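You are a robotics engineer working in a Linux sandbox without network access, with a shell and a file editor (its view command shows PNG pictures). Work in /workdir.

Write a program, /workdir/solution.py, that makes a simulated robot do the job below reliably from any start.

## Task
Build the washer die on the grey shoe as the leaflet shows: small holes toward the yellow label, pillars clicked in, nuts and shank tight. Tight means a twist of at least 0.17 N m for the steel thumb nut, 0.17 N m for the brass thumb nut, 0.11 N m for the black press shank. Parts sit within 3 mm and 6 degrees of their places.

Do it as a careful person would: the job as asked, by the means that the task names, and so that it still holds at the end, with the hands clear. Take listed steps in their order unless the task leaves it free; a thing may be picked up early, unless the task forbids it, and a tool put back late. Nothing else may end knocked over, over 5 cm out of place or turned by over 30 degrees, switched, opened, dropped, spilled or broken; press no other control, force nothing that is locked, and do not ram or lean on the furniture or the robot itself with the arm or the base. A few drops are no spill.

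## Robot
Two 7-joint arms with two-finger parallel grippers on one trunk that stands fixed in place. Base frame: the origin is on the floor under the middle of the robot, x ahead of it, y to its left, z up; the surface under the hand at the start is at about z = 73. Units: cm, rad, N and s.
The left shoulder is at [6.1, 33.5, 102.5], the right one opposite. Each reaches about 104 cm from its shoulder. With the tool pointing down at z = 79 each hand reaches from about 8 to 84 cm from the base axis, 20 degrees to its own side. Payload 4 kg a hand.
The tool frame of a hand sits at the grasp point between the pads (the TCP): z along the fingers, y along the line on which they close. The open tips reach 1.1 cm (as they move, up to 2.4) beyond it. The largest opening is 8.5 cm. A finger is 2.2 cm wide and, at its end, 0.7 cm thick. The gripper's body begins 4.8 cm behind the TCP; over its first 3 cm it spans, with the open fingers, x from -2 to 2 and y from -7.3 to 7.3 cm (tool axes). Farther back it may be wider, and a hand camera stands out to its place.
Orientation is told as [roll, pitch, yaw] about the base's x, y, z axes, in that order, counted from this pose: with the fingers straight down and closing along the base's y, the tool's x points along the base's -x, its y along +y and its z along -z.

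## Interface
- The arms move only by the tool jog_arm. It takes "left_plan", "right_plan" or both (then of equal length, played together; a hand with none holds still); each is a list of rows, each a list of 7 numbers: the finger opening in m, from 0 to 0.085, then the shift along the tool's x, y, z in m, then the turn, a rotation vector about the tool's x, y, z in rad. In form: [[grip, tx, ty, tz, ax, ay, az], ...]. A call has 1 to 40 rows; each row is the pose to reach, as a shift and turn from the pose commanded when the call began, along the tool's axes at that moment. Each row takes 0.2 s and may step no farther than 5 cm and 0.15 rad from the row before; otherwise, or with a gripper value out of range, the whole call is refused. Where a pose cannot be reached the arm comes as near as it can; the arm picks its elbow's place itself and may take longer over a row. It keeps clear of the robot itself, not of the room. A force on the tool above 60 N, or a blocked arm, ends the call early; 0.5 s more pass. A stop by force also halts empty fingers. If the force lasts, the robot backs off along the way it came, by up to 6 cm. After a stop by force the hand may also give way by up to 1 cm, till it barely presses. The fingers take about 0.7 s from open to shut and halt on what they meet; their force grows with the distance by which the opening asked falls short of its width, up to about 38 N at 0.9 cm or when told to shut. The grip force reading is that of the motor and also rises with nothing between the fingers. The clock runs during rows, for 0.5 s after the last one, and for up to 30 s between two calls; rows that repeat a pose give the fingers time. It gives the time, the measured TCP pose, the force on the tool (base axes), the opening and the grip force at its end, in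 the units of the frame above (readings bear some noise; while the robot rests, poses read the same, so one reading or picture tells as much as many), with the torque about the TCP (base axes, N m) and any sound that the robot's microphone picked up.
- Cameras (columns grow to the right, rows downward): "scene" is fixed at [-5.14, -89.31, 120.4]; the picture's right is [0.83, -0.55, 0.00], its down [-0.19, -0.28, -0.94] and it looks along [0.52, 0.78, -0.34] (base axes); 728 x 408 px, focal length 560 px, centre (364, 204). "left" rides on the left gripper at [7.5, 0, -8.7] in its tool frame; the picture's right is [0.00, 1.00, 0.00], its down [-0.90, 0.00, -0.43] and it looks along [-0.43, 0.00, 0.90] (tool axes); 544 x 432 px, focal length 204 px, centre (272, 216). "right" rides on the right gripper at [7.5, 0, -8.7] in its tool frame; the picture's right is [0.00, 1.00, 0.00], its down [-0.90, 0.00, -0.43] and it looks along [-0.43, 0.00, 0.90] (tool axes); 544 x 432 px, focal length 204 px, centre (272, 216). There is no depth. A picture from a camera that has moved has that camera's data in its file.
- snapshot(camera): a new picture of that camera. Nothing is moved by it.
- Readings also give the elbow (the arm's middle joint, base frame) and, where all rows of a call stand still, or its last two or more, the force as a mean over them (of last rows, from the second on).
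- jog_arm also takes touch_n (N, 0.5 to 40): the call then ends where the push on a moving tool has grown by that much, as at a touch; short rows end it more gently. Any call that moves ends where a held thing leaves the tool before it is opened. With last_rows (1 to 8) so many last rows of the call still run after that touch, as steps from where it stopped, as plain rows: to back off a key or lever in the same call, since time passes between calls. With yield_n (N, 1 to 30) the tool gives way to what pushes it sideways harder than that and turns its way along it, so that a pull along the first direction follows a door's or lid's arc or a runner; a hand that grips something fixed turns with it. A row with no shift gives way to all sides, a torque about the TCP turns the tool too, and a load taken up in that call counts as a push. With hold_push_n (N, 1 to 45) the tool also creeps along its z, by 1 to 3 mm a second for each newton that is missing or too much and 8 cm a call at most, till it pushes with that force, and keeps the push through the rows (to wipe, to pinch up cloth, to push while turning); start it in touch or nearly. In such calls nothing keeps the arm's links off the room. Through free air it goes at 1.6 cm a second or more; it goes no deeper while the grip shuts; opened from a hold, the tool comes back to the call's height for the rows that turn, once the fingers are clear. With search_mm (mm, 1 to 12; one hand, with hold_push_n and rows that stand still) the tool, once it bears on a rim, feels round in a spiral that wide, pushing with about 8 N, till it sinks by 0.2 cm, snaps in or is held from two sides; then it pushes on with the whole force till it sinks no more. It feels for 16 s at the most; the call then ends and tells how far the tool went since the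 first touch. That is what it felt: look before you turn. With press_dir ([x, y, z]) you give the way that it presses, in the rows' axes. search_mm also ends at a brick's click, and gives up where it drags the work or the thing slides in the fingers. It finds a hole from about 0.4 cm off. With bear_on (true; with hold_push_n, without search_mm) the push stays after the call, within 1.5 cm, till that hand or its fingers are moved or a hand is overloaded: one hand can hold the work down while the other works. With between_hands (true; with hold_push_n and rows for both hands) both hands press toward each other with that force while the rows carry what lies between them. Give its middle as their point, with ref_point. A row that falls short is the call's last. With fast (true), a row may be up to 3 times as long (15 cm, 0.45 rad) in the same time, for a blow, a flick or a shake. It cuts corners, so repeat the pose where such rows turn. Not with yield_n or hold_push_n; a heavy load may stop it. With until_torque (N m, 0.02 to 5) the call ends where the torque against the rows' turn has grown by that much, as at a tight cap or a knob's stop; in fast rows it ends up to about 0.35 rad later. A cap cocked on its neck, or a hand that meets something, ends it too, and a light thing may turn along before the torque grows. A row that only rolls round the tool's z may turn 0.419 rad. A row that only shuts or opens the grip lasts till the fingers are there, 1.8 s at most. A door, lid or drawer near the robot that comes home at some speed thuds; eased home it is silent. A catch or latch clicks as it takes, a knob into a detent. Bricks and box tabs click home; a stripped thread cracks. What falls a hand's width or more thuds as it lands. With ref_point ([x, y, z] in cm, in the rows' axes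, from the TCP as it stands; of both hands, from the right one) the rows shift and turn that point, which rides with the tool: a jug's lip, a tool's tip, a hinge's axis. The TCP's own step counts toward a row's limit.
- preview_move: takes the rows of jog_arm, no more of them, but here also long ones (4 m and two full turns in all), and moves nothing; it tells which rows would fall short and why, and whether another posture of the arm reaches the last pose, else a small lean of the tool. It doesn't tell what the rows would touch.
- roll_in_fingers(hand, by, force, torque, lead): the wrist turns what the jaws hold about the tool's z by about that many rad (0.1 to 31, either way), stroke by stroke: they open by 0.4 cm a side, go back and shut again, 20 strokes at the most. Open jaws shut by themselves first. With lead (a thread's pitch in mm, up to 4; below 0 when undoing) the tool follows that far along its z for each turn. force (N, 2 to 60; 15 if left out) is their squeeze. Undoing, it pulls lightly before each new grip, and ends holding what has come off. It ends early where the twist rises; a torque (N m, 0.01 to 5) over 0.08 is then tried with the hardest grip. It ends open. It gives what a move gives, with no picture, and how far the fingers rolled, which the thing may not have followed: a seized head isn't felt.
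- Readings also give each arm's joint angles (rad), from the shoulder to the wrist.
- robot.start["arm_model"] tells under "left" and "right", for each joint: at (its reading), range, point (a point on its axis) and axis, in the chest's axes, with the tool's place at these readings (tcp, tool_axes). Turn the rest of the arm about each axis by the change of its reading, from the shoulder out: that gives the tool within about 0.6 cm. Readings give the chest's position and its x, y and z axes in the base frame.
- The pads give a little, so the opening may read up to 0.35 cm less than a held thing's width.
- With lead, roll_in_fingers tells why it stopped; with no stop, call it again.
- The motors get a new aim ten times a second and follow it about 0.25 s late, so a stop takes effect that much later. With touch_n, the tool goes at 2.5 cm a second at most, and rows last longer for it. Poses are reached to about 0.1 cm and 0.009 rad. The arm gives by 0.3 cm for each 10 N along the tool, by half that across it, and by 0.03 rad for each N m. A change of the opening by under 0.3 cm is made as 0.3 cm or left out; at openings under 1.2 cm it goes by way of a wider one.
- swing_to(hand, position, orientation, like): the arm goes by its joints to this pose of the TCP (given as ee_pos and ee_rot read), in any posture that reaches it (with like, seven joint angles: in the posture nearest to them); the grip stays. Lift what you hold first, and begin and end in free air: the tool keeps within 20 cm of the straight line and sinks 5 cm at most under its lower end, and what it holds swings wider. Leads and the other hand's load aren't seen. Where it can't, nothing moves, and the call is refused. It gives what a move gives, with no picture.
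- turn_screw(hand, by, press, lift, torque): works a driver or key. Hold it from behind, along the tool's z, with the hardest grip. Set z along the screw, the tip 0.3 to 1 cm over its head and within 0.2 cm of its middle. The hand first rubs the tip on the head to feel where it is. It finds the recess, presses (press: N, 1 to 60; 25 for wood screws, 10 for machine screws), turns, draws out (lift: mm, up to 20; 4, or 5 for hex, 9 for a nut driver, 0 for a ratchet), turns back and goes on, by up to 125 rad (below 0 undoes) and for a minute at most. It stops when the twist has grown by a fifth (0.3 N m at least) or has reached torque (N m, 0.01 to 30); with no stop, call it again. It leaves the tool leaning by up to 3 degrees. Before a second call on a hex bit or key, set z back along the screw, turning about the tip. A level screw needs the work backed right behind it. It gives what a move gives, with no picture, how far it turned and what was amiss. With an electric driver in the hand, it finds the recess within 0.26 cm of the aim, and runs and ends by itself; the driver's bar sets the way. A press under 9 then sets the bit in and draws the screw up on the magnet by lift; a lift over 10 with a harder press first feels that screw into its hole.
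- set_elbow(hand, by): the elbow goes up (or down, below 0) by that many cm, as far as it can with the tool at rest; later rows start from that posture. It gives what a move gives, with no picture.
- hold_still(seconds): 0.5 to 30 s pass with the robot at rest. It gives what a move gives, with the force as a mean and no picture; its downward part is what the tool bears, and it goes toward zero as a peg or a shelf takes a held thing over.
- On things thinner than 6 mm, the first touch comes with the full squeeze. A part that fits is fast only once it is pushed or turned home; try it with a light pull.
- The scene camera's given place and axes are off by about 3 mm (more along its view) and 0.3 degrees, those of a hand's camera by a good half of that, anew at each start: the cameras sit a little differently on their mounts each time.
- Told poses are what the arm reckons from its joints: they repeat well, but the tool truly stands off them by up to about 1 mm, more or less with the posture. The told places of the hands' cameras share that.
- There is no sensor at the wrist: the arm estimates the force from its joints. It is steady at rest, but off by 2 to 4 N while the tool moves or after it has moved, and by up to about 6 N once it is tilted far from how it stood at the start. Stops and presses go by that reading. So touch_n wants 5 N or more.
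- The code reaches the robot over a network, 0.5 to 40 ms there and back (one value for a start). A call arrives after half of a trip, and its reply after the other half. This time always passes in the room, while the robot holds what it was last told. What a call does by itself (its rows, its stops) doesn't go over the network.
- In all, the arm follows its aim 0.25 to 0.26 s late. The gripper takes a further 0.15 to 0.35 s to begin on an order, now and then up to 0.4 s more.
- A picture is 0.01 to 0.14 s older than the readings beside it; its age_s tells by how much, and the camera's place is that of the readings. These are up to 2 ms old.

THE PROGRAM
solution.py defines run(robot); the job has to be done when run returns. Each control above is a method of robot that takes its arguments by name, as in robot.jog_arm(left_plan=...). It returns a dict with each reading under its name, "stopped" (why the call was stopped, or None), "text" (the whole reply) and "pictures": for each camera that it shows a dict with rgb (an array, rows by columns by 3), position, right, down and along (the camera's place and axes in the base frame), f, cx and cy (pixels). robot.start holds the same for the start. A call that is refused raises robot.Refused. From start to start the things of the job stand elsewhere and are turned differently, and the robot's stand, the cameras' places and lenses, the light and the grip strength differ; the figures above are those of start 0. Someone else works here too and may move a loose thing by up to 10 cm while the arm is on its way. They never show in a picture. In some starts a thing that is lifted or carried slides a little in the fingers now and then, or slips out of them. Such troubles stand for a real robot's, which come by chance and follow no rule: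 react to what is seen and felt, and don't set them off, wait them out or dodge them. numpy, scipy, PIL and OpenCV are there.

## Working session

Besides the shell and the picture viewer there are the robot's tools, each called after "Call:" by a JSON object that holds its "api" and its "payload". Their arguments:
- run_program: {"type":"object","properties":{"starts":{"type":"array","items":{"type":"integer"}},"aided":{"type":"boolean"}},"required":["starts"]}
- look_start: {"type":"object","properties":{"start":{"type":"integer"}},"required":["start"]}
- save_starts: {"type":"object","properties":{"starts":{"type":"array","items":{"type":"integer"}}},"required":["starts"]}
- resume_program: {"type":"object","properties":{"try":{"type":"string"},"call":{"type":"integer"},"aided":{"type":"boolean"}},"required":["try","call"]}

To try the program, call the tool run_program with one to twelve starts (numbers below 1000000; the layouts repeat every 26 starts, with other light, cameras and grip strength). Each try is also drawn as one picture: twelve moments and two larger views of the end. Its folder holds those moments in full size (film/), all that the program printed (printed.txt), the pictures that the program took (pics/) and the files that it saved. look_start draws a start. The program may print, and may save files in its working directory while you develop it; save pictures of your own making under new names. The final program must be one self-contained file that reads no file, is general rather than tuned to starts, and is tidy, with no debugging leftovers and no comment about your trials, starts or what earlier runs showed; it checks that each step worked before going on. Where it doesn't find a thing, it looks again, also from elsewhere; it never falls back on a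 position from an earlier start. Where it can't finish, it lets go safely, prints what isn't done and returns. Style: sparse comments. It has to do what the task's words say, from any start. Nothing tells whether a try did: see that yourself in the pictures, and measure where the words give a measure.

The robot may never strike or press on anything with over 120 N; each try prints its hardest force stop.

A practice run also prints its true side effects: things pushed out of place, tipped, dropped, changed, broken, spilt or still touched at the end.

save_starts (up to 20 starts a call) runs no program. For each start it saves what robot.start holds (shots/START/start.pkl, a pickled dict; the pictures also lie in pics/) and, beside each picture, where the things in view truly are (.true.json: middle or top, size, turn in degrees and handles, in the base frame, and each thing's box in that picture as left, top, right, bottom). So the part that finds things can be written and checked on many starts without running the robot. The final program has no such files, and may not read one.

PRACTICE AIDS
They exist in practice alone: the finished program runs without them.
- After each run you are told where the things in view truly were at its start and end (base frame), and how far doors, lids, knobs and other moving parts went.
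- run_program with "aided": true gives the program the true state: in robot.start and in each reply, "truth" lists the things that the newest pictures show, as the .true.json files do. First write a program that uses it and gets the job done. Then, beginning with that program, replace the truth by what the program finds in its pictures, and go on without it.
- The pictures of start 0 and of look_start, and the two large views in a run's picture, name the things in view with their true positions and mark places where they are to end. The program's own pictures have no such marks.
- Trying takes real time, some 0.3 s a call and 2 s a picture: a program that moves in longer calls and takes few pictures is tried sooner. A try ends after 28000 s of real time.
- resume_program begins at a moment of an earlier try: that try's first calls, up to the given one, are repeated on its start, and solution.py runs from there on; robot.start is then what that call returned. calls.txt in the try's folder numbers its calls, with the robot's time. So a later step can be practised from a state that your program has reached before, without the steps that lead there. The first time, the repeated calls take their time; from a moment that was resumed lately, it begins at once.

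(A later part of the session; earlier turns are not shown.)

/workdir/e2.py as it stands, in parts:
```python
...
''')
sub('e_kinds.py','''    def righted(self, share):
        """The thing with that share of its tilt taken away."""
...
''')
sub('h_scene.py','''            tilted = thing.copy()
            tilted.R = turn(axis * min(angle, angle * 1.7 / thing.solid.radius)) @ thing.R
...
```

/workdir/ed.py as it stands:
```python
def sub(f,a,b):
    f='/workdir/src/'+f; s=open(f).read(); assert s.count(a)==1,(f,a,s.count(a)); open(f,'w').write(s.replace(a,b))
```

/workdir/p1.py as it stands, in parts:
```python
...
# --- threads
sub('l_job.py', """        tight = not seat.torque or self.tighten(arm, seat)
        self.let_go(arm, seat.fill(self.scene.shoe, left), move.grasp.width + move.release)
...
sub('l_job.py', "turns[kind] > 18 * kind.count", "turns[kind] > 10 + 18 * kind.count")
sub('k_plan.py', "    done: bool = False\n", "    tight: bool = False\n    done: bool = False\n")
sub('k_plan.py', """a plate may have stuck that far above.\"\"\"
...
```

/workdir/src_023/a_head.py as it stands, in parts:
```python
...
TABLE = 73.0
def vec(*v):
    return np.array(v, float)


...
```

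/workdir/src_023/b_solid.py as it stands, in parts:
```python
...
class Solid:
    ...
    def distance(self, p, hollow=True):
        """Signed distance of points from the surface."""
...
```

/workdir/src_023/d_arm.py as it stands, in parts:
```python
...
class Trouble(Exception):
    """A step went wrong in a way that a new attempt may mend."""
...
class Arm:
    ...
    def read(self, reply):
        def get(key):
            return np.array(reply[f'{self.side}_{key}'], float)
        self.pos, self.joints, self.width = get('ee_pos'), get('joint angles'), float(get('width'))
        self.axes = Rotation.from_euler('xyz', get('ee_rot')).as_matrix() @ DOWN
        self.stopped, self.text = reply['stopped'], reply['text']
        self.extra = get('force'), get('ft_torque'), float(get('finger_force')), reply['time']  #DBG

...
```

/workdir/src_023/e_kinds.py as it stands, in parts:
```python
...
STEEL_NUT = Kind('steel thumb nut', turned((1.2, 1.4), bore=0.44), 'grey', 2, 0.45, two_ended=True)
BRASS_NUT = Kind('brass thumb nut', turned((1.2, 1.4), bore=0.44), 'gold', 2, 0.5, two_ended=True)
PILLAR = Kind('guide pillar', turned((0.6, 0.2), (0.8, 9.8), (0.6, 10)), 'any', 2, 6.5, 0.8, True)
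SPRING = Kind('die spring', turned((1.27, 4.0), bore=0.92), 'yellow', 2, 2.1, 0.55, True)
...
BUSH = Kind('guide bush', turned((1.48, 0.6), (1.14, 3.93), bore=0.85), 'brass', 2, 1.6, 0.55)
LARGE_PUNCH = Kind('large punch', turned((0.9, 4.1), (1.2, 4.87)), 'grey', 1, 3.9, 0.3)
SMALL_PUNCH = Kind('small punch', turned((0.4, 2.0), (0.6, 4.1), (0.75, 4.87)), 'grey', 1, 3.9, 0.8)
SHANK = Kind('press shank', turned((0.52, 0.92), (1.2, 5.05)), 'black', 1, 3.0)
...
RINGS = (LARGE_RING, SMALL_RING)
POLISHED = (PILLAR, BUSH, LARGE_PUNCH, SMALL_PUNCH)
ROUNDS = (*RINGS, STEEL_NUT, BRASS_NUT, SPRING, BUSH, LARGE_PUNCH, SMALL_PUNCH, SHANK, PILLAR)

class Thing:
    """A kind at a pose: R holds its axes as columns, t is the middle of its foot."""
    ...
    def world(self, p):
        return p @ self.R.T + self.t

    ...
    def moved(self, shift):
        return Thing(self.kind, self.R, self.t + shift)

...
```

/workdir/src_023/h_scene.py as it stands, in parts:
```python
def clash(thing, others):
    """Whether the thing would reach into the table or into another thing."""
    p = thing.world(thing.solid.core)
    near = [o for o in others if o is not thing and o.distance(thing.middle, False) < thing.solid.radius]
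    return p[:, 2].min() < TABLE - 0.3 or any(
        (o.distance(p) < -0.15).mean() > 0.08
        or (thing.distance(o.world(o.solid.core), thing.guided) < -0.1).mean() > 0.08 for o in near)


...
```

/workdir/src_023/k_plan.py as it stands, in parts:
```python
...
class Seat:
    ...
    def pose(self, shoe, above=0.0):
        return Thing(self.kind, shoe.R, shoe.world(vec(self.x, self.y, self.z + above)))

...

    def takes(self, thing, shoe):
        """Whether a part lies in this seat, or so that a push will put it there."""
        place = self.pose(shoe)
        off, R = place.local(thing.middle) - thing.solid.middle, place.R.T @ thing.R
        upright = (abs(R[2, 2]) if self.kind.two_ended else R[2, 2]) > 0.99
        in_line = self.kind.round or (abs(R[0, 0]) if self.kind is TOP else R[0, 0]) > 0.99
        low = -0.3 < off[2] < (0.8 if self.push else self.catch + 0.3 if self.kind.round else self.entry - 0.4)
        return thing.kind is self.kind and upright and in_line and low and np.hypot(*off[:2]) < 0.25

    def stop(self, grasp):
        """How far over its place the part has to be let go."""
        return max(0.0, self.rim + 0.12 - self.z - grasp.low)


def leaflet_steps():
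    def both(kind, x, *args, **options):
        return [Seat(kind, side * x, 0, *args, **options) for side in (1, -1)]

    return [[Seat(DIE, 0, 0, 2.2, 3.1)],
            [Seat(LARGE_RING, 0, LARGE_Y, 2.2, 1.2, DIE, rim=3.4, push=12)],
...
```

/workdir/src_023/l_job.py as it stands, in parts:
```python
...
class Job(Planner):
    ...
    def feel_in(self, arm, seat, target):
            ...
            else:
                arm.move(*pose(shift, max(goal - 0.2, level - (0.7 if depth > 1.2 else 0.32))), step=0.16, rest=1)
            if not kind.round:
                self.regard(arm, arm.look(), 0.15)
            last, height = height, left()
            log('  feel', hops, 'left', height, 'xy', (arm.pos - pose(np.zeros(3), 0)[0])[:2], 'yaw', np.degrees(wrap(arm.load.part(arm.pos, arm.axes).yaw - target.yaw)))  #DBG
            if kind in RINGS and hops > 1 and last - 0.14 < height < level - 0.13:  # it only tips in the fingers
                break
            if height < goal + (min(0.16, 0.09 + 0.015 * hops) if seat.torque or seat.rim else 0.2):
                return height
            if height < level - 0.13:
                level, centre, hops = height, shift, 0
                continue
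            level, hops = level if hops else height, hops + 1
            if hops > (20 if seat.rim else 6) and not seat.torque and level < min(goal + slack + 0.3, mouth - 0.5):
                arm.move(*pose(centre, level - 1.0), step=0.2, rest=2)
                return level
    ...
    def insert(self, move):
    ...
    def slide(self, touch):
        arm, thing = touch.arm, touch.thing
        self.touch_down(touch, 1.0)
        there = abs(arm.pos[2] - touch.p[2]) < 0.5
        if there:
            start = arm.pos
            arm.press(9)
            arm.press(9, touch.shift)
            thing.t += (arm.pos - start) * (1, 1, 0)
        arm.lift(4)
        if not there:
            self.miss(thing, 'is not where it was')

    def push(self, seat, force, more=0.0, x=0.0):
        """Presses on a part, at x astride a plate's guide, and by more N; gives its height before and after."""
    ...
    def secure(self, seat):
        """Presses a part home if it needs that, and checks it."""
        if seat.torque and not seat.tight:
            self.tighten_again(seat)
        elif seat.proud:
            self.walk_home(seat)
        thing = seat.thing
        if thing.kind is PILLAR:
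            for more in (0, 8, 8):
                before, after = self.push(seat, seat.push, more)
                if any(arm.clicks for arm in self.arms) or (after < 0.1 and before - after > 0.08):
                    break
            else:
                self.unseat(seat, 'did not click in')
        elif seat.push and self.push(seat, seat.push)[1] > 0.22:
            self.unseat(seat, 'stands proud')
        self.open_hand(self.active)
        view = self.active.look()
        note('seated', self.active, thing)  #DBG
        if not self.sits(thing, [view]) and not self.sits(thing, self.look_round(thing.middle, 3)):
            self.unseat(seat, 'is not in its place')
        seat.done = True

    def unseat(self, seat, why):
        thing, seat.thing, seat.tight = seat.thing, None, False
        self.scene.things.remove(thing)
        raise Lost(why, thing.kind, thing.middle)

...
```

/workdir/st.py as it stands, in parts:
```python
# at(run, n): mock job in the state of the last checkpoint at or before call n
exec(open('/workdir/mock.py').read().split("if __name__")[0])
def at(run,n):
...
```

```bash
cd /workdir && cat > /tmp/e.py <<'EOF'
import sys; sys.path.insert(0,'/workdir')
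from ed import sub
sub('e_kinds.py',"""POLISHED = (PILLAR, BUSH, LARGE_PUNCH, SMALL_PUNCH)
ROUNDS = (*RINGS, STEEL_NUT, BRASS_NUT, SPRING, BUSH, LARGE_PUNCH, SMALL_PUNCH, SHANK, PILLAR)""",
"""PUNCHES = (LARGE_PUNCH, SMALL_PUNCH)
POLISHED = (PILLAR, BUSH, *PUNCHES)
ROUNDS = (*RINGS, STEEL_NUT, BRASS_NUT, SPRING, BUSH, *PUNCHES, SHANK, PILLAR)""")
sub('k_plan.py',"""        return max(0.0, self.rim + 0.12 - self.z - grasp.low)
""","""        return max(0.0, self.rim + 0.12 - self.z - grasp.low)

    def leeway(self, tries):
        \"\"\"How far short of its goal the part counts as in; a punch can still catch on the stripper plate there.\"\"\"
        if self.kind in PUNCHES:
            return 0.08
        return min(0.16, 0.09 + 0.015 * tries) if self.torque or self.rim else 0.2
""")
sub('l_job.py',"goal + (min(0.16, 0.09 + 0.015 * hops) if seat.torque or seat.rim else 0.2):","goal + seat.leeway(hops):")
sub('l_job.py',"""        elif seat.push and self.push(seat, seat.push)[1] > 0.22:
            self.unseat(seat, 'stands proud')
""","""        elif seat.push and (proud := self.push(seat, seat.push)[1]) > 0.22:
            if thing.kind in RINGS or proud > 0.8:
                self.unseat(seat, 'stands proud')
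            seat.vacate(proud)
            raise Trouble(f'the {thing.kind.name} stands proud')
""")
sub('k_plan.py',"""    def takes(self, thing, shoe):""","""    def vacate(self, above):
        \"\"\"Takes the part as loose again, caught that far over its place.\"\"\"
        thing, self.thing, self.fell_in = self.thing, None, True
        thing.t[2] += above
        thing.score, thing.fitted, thing.guided = 0.2, False, True

    def takes(self, thing, shoe):""")
sub('l_job.py',"there = abs(arm.pos[2] - touch.p[2]) < 0.5","there = -0.22 < arm.pos[2] - touch.p[2] < 0.5")
sub('h_scene.py',"""    return p[:, 2].min() < TABLE - 0.3 or any(
        (o.distance(p) < -0.15).mean() > 0.08
        or (thing.distance(o.world(o.solid.core), thing.guided) < -0.1).mean() > 0.08 for o in near)
""","""    gaps = np.array([o.distance(p) for o in near] + [np.ones(len(p))])
    if p[:, 2].min() < TABLE - 0.3 or (gaps < -0.15).mean(1).max() > 0.08 or (gaps.min(0) < 0).mean() > 0.3:
        return True
    return any((thing.distance(o.world(o.solid.core), thing.guided) < -0.1).mean() > 0.08 for o in near)
""")
EOF
python3 /tmp/e.py; sed -n 1,93p src/b_solid.py | grep -n -B2 -A6 "core"; cat > /tmp/c.py <<'EOF'
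exec(open('/workdir/st.py').read())
R,job=at('024_start27',816)
S=job.scene
t=Thing(SMALL_PUNCH,np.eye(3),vec(56.15,1.35,78.64-2.44))
p=t.world(t.solid.core)
print(clash(t,S.things),[(o.kind.name,(o.distance(p)<0).mean().round(2)) for o in S.things if (o.distance(p)<0).any()])
for step in job.steps:
    for s in step:
        q=s.pose(S.shoe); q.guided=True
        others=[o for o in S.things if o is not s.thing]
        p=q.moved(vec(.1,.1,-.1)).world(q.solid.core)
        print(s.kind.name,clash(q,others),(np.min([o.distance(p) for o in others],0)<0).mean().round(2),end='; ')
EOF
python3 /tmp/c.py
```

```text
29-        self.radius = np.linalg.norm(self.points - self.middle, axis=1).max()
30-        inner = np.random.default_rng(0).uniform(self.points.min(0), self.points.max(0), (600, 3))
31:        self.core = inner[np.argsort(self.distance(inner) > -0.1, kind='stable')[:60]]
32-        self.lumps = [np.array(list(itertools.product(box[:2], box[2:4], (z, min(z + 2.3, box[5])))))
33-                      for box in self.boxes for z in np.arange(box[4], box[5], 2.3)]
34-        ring = np.array([rot_z(a)[0] for a in np.arange(16) * PI / 8])
35-        self.lumps += [np.vstack([(x, y, z) + r * ring for z in (z0, z1)]) for x, y, r, z0, z1 in self.rods]
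36-
37-    def distance(self, p, hollow=True):
True [('guide pillar', np.float64(0.15)), ('die spring', np.float64(0.17)), ('guide bush', np.float64(0.27)), ('punch plate', np.float64(0.12))]
die plate False 0.0; large die ring False 0.02; small die ring False 0.0; stripper plate False 0.0; steel thumb nut False 0.0; steel thumb nut False 0.0; guide pillar False 0.0; guide pillar False 0.0; die spring False 0.0; die spring False 0.0; guide bush False 0.07; guide bush False 0.07; punch plate False 0.0; large punch False 0.02; small punch False 0.02; spacer plate False 0.0; top plate False 0.0; brass thumb nut False 0.0; brass thumb nut False 0.0; press shank False 0.0; 
```

```bash
cd /workdir && cat build.py; python3 build.py final; cp solution.py /tmp/final.py; python3 build.py; sed -n 1,330p /tmp/final.py
```

```text
import glob,sys,re
final='final' in sys.argv
out=''.join(open(f).read() for f in sorted(glob.glob('/workdir/src/[a-y]*.py')))
if final: out=''.join(l for l in out.splitlines(True) if not l.rstrip().endswith('#DBG')); out=re.sub(r'\n{4,}','\n\n\n',out).rstrip()+'\n'
else: out+='\n\n'+open('/workdir/src/z_dbg.py').read()
open('/workdir/solution.py','w').write(out); compile(out,'solution.py','exec'); print(len(out.splitlines()),'lines')
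2241 lines
2349 lines
"""Builds the washer die on the grey shoe.

Things are found by fitting the edges of solid models to hand-camera pictures.
Units are cm, rad and N, in the base frame unless a name says otherwise.
"""
import collections
import contextlib
import copy
import dataclasses
import functools
import itertools
import re

import cv2
import numpy as np
from scipy import ndimage
from scipy.spatial.transform import Rotation

cv2.setNumThreads(1)

PI = np.pi
UP = np.array([0.0, 0.0, 1.0])
TABLE = 73.0


def vec(*v):
    return np.array(v, float)


def unit(v):
    return v / (np.linalg.norm(v, axis=-1, keepdims=True) + 1e-12)


def wrap(a):
    return (a + PI) % (2 * PI) - PI


def turn(v):
    return Rotation.from_rotvec(v).as_matrix()


def rot_z(a):
    c, s = np.cos(a), np.sin(a)
    return np.array([[c, -s, 0], [s, c, 0], [0, 0, 1.0]])


def rot_y(a):
    c, s = np.cos(a), np.sin(a)
    return np.array([[c, 0, s], [0, 1.0, 0], [-s, 0, c]])


# ---------------------------------------------------------------- solid models

class Solid:
    """Boxes (x0, x1, y0, y1, z0, z1) and upright rods less bores (x, y, r, z0, z1)."""

    def __init__(self, boxes=(), rods=(), bores=(), pitch=0.25, outline=False, coiled=False):
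        self.boxes = np.array(boxes, float).reshape(-1, 6)
        self.rods = np.array(rods, float).reshape(-1, 5)
        self.bores = np.array(bores, float).reshape(-1, 5)
        self.pitch, self.outline, self.coiled = pitch, outline, coiled
        points, tangents = [], []
        for x, y, r, z0, z1 in np.vstack([self.rods, self.bores]):
            a = np.linspace(0, 2 * PI, max(12, int(2 * PI * round(r, 1) / pitch)), endpoint=False)
            chamfer = z1 - z0 < 0.25
            for z in (z1 if z0 else z0,) if chamfer else (z0, z1):
                points.append(np.c_[x + r * np.cos(a), y + r * np.sin(a), z + 0 * a])
                tangents.append(np.c_[-np.sin(a), np.cos(a), 0 * a])
        for box in self.boxes.reshape(-1, 3, 2):
            for k in range(3):
                n = max(1, int(round(box[k, 1] - box[k, 0]) / (2 * pitch)))
                for u, v in itertools.product(box[k - 1], box[k - 2]):
                    p = np.zeros((n, 3))
                    p[:, k] = box[k, 0] + (np.arange(n) + 0.5) / n * (box[k, 1] - box[k, 0])
                    p[:, k - 1], p[:, k - 2] = u, v
                    points.append(p)
                    tangents.append(np.tile(np.eye(3)[k], (n, 1)))
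        self.points, self.tangents = np.vstack(points), np.vstack(tangents)
        self.middle = (self.points.min(0) + self.points.max(0)) / 2
        self.radius = np.linalg.norm(self.points - self.middle, axis=1).max()
        inner = np.random.default_rng(0).uniform(self.points.min(0), self.points.max(0), (600, 3))
        self.core = inner[np.argsort(self.distance(inner) > -0.1, kind='stable')[:60]]
        self.lumps = [np.array(list(itertools.product(box[:2], box[2:4], (z, min(z + 2.3, box[5])))))
                      for box in self.boxes for z in np.arange(box[4], box[5], 2.3)]
        ring = np.array([rot_z(a)[0] for a in np.arange(16) * PI / 8])
        self.lumps += [np.vstack([(x, y, z) + r * ring for z in (z0, z1)]) for x, y, r, z0, z1 in self.rods]

    def distance(self, p, hollow=True):
        """Signed distance of points from the surface."""
        def combine(*parts):
            outside = np.sqrt(sum(np.maximum(q, 0) ** 2 for q in parts))
            return outside + np.minimum(np.maximum.reduce(parts), 0)

        def rod(cx, cy, r, z0, z1):
            return combine(np.hypot(x - cx, y - cy) - r, np.maximum(z0 - z, z - z1))

        x, y, z = p[..., 0], p[..., 1], p[..., 2]
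        d = np.full(x.shape, 1e3)
        for x0, x1, y0, y1, z0, z1 in self.boxes:
            d = np.minimum(d, combine(np.maximum(x0 - x, x - x1), np.maximum(y0 - y, y - y1),
                                      np.maximum(z0 - z, z - z1)))
        for r in self.rods:
            d = np.minimum(d, rod(*r))
        if hollow:
            for cx, cy, r, z0, z1 in self.bores:
                d = np.maximum(d, -rod(cx, cy, r, z0 - 0.1, z1 + 0.1))
        return d

    def all_edges(self, eye):
        points, tangents = [self.points], [self.tangents]
        for x, y, r, z0, z1 in self.rods:
            d = np.hypot(eye[0] - x, eye[1] - y)
            a, b = np.arctan2(eye[1] - y, eye[0] - x), np.arccos(min(1.0, r / max(d, 1e-6)))
            slant = d / np.hypot(d, eye[2] - z1)
            n = int(round(z1 - z0, 1) * round(slant, 1) / self.pitch)
            z = z0 + (np.arange(n) + 0.5) / max(n, 1) * (z1 - z0)
            for t in (a - b, a + b):
                points.append(np.c_[x + r * np.cos(t) + 0 * z, y + r * np.sin(t) + 0 * z, z])
                tangents.append(np.tile(UP, (n, 1)))
        return np.vstack(points), np.vstack(tangents)

    def hides(self, p, eye):
        steps = vec(0.12, 0.25, 0.45, 0.7, 1.0, 1.4, 1.9, 2.5, 3.2, 4.2)
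        way = unit(eye - p)
        if self.distance(p).min() < 1:
            return self.distance(p[:, None] + way[:, None] * steps[:, None]).min(1) < -0.02
        for _ in range(12):
            gap = np.maximum(self.distance(p), 0)
            p = p + way * np.minimum(gap, 20)[:, None]
        return gap < 0.1

    def edges(self, eye):
        """Points and tangents of the edges that are seen from a place in the model's frame."""
        p, t = self.all_edges(eye)
        if self.outline:
            way = unit(eye - p)
            line = p[:, None] + way[:, None] * vec(-2, -1, -0.4, 0.4, 1, 2)[:, None]
            aside = 0.05 * unit(np.cross(way, t))[:, None]
            seen = np.maximum(*(self.distance(line + s * aside, False).min(1) for s in (1, -1))) > 0.01
        else:
            seen = ~self.hides(p, eye)
        return p[seen], t[seen]


# ---------------------------------------------------------------- pictures

EDGE_FLOOR = 2.8


def edge_directions(image, floor):
    """Per pixel the doubled angle of the colour gradient, as a vector that saturates at length 1."""
    gx, gy = (cv2.Sobel(image, cv2.CV_32F, *d, scale=0.125) for d in ((1, 0), (0, 1)))
    channels = gx.size // (gx.shape[0] * gx.shape[1])
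    mean = np.full((1, channels), 1 / channels, np.float32)
    xx, yy, xy = (cv2.transform(g, mean) for g in (gx * gx, gy * gy, gx * gy))
    total = xx + yy + np.float32(floor ** 2)
    return cv2.merge([(xx - yy) / total, 2 * xy / total])


class View:
    """A picture with its camera; mount holds the camera's corrections (shift, turn)."""

    def __init__(self, picture, mount, blind=None):
        self.image = cv2.GaussianBlur(np.asarray(picture['rgb'], np.uint8), (0, 0), 0.6)
        self.told_eye = np.array(picture['position'], float)
        axes = np.array([picture[k] for k in ('right', 'down', 'along')], float).T
        self.told_axes = Rotation.from_matrix(axes).as_matrix()
        self.f = picture['f']
        self.centre = vec(picture['cx'], picture['cy']) - 0.5
        self.mount = mount
        self.usable = np.zeros(self.image.shape[:2], np.uint8)
        self.usable[3:-3, 3:-3] = 1
        if blind is not None:
            self.usable[blind] = 0
        pixels = self.image[4:240:8, 4::8].reshape(-1, 3) + 4.0
        colourful = pixels.max(1) / pixels.min(1)
        self.grey = np.median(pixels[colourful <= np.percentile(colourful, 70)], axis=0)
        self.known = np.zeros_like(self.usable)
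        self.layers, self.fields = {False: self.image}, {}
        self.update()

    def layer(self, coiled):
        """The picture; for coils, its yellowness with the gaps closed."""
        if coiled not in self.layers:
            g, b = (self.image[..., k] / np.float32(self.grey[k]) for k in (1, 2))
            yellow = cv2.morphologyEx(200 * (g - b) / (g + b + 0.6), cv2.MORPH_CLOSE,
                                      cv2.getStructuringElement(cv2.MORPH_ELLIPSE, (7, 7)))
            self.layers[coiled] = np.clip(cv2.GaussianBlur(yellow, (0, 0), 1) + 75, 0, 255).astype(np.uint8)[..., None]
        return self.layers[coiled]

    def directions(self, uv, coiled):
        if coiled not in self.fields:
            self.fields[coiled] = (127 * edge_directions(self.layer(coiled), EDGE_FLOOR) + 128.5).astype(np.uint8)
        return (sample(self.fields[coiled], uv) - 128) / 127

    def update(self):
        self.eye = self.told_eye + self.told_axes @ self.mount[:3]
        self.axes = self.told_axes @ turn(self.mount[3:])

    def project(self, p):
        c = (p - self.eye) @ self.axes
        return self.centre + self.f * c[..., :2] / np.maximum(c[..., 2:], 0.5)

    def shows(self, p):
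        return sample(self.usable, self.project(p), cv2.INTER_NEAREST) > 0

    def edge_offsets(self, p, t, reach, coiled=False):
        """Looks across model edges: image normals, offsets to the picture's edges, strengths."""
        uv = self.project(p)
        along = unit(self.project(p + 0.02 * t) - uv)
        normal = np.c_[-along[:, 1], along[:, 0]]
        s = np.arange(-reach - 1, reach + 1.01, 0.5)
        line = uv[:, None] + normal[:, None] * s[:, None]
        image = self.layer(coiled)
        colours = sum(sample(image, line + k * along[:, None]) for k in (-1.0, 0.0, 1.0)) / 3
        slope = np.sqrt(((colours[:, 2:] - colours[:, :-2]) ** 2).mean(-1))
        s, mid = s[2:-2], slope[:, 1:-1]
        peak = (mid >= slope[:, :-2]) & (mid > slope[:, 2:])
        worth = peak * mid / (mid + 12) * np.exp(-0.5 * (s / (0.7 * reach)) ** 2)
        k = worth.argmax(1)
        rows = np.arange(len(p))
        a, b, c = slope[rows, k], slope[rows, k + 1], slope[rows, k + 2]
        offset = s[k] + 0.25 * np.clip((a - c) / (a - 2 * b + c - 1e-6), -1, 1)
        return normal, offset, peak[rows, k] * b * b / (b * b + 25)


def sample(image, uv, mode=cv2.INTER_LINEAR):
    flat = np.ascontiguousarray(uv, np.float32).reshape(-1, 2)
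    n = len(flat)
    padded = np.zeros((n // 1024 + 1, 1024, 2), np.float32)
    padded.reshape(-1, 2)[:n] = flat
    out = cv2.remap(image, padded, None, mode).astype(np.float32)
    return out.reshape((-1,) + image.shape[2:])[:n].reshape(uv.shape[:-1] + image.shape[2:])


# ---------------------------------------------------------------- arms

DOWN = np.diag([-1.0, 1.0, -1.0])
CAMERA = vec(7.5, 0, -8.7)
OPEN = 8.5


def tool_axes(yaw, lean=0.0):
    """Fingers down, leaning toward the heading yaw by lean; the camera trails the heading."""
    return rot_z(yaw) @ rot_y(-lean) @ DOWN


def tip_length(width):
    return float(np.interp(width, [0, 1.2, 2.4, 4, 5.4, 7, 8.5], [2.4, 2.43, 2.38, 2.25, 2.01, 1.62, 1.08]))


class Kinematics:
    def __init__(self, start, side):
        model = start['arm_model'][side]
        chest, axes = np.array(start['chest position'], float), np.array(start['chest axes'], float).T
        self.at, self.range = np.array(model['at']), np.array(model['range'])
        self.points = np.array(model['point']) @ axes.T + chest
        self.axes = unit(np.array(model['axis']) @ axes.T)
        self.tcp = axes @ np.array(model['tcp']) + chest
        self.tool = Rotation.from_matrix(axes @ np.array(model['tool_axes']).T).as_matrix()
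        self.sign = 1 if side == 'left' else -1
        tcp, self.upright_tool, points, axes = self.forward(np.zeros(7))
        self.senses = np.sign(axes.sum(1))
        self.shoulder = vec(*points[0, :2], points[1, 2])
        self.upper, self.fore, self.wrist = np.diff([*points[[1, 3, 5], 2], tcp[2]])

    def forward(self, q):
        R, t, points, axes = np.eye(3), np.zeros(3), [], []
        for r, p, a in zip(turn(self.axes * (q - self.at)[:, None]), self.points, self.axes):
            points.append(R @ p + t)
            axes.append(R @ a)
            t, R = t + R @ (p - r @ p), R @ r
        return R @ self.tcp + t, R @ self.tool, np.array(points), np.array(axes)

    def polish(self, q, p, R):
        for _ in range(4):
            tcp, tool, points, axes = self.forward(q)
            J = np.vstack([np.cross(axes, tcp - points).T / 30, axes.T])
            error = np.r_[(p - tcp) / 30, Rotation.from_matrix(R @ tool.T).as_rotvec()]
            q = q + J.T @ np.linalg.solve(J @ J.T + 1e-4 * np.eye(6), error)
        return q

    def within(self, q):
        return bool(np.all((q > self.range[:, 0] + 0.05) & (q < self.range[:, 1] - 0.05)))

    def reaches(self, p, R, stretch=0.0):
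        return 30 - stretch < np.linalg.norm(p - self.wrist * R[:, 2] - self.shoulder) < 71.3 + stretch

    def posture(self, p, R, near=None, stretch=0.0):
        """The most comfortable joint angles for a pose and their cost; None if out of reach."""
        line = p - self.wrist * R[:, 2] - self.shoulder
        d = np.linalg.norm(line)
        if not self.reaches(p, R, stretch):
            return None, np.inf
        line = line / d
        foot = (self.upper ** 2 - self.fore ** 2 + d * d) / (2 * d)
        up = unit(UP - line * line[2])
        out = np.cross(up, line) * self.sign
        best = None, np.inf
        for swivel in (0.4, 0.1, 0.7, 1.0, -0.2, 1.3):
            elbow = foot * line + np.sqrt(self.upper ** 2 - foot ** 2) * (np.cos(swivel) * up + np.sin(swivel) * out)
            angles, frame = [], np.eye(3)
            for link in (elbow, d * line - elbow, R[:, 2]):
                x, y, z = unit(link) @ frame
                angles += [np.arctan2(y, x), np.arccos(np.clip(z, -1, 1))]
                frame = frame @ rot_z(angles[-2]) @ rot_y(angles[-1])
            rest = frame.T @ R @ self.upright_tool.T
            angles = np.array(angles + [np.arctan2(rest[1, 0], rest[0, 0])])
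            for flip in (0, 1):
                q = wrap((angles + flip * vec(0, 0, 0, 0, PI, -2 * angles[5], PI)) * self.senses)
                room = np.minimum(q - self.range[:, 0], self.range[:, 1] - q)
                if room.min() < 0.12 or abs(q[5]) < 0.25 or q[1] < 0.12 or elbow[2] < -5:
                    continue
                cost = (swivel - 0.4) ** 2 + (np.maximum(0.5 - room, 0) ** 2).sum() * 6
                cost += max(0, d - 68) * 0.15 + max(0, abs(q[4]) - 1.6) + max(0, 0.5 - abs(q[5]))
                if near is not None:
                    cost += 0.05 * np.abs(q - near).sum()
                if cost < best[1]:
                    best = q, cost
            if best[1] < 0.05:
                break
        return best


class Trouble(Exception):
    """A step went wrong in a way that a new attempt may mend."""


class Lost(Trouble):
    """A part is not where it was thought to be."""
```

```bash
cd /workdir && (timeout 500 python3 mock.py 3 2>&1 | tail -2 | cut -c1-200); cp -r src src_025; python3 build.py; df -h /workdir | tail -1
```

```text
15s MOVE <press shank [ 42.   -18.    75.53] tilt 0 yaw 165.0 s 1.00> right seat cost 0.03 slant 0 across 0 low 3.0 play 1.8
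calls 500
2349 lines
/dev/vda        252G  2.8G   79G   4% /
```

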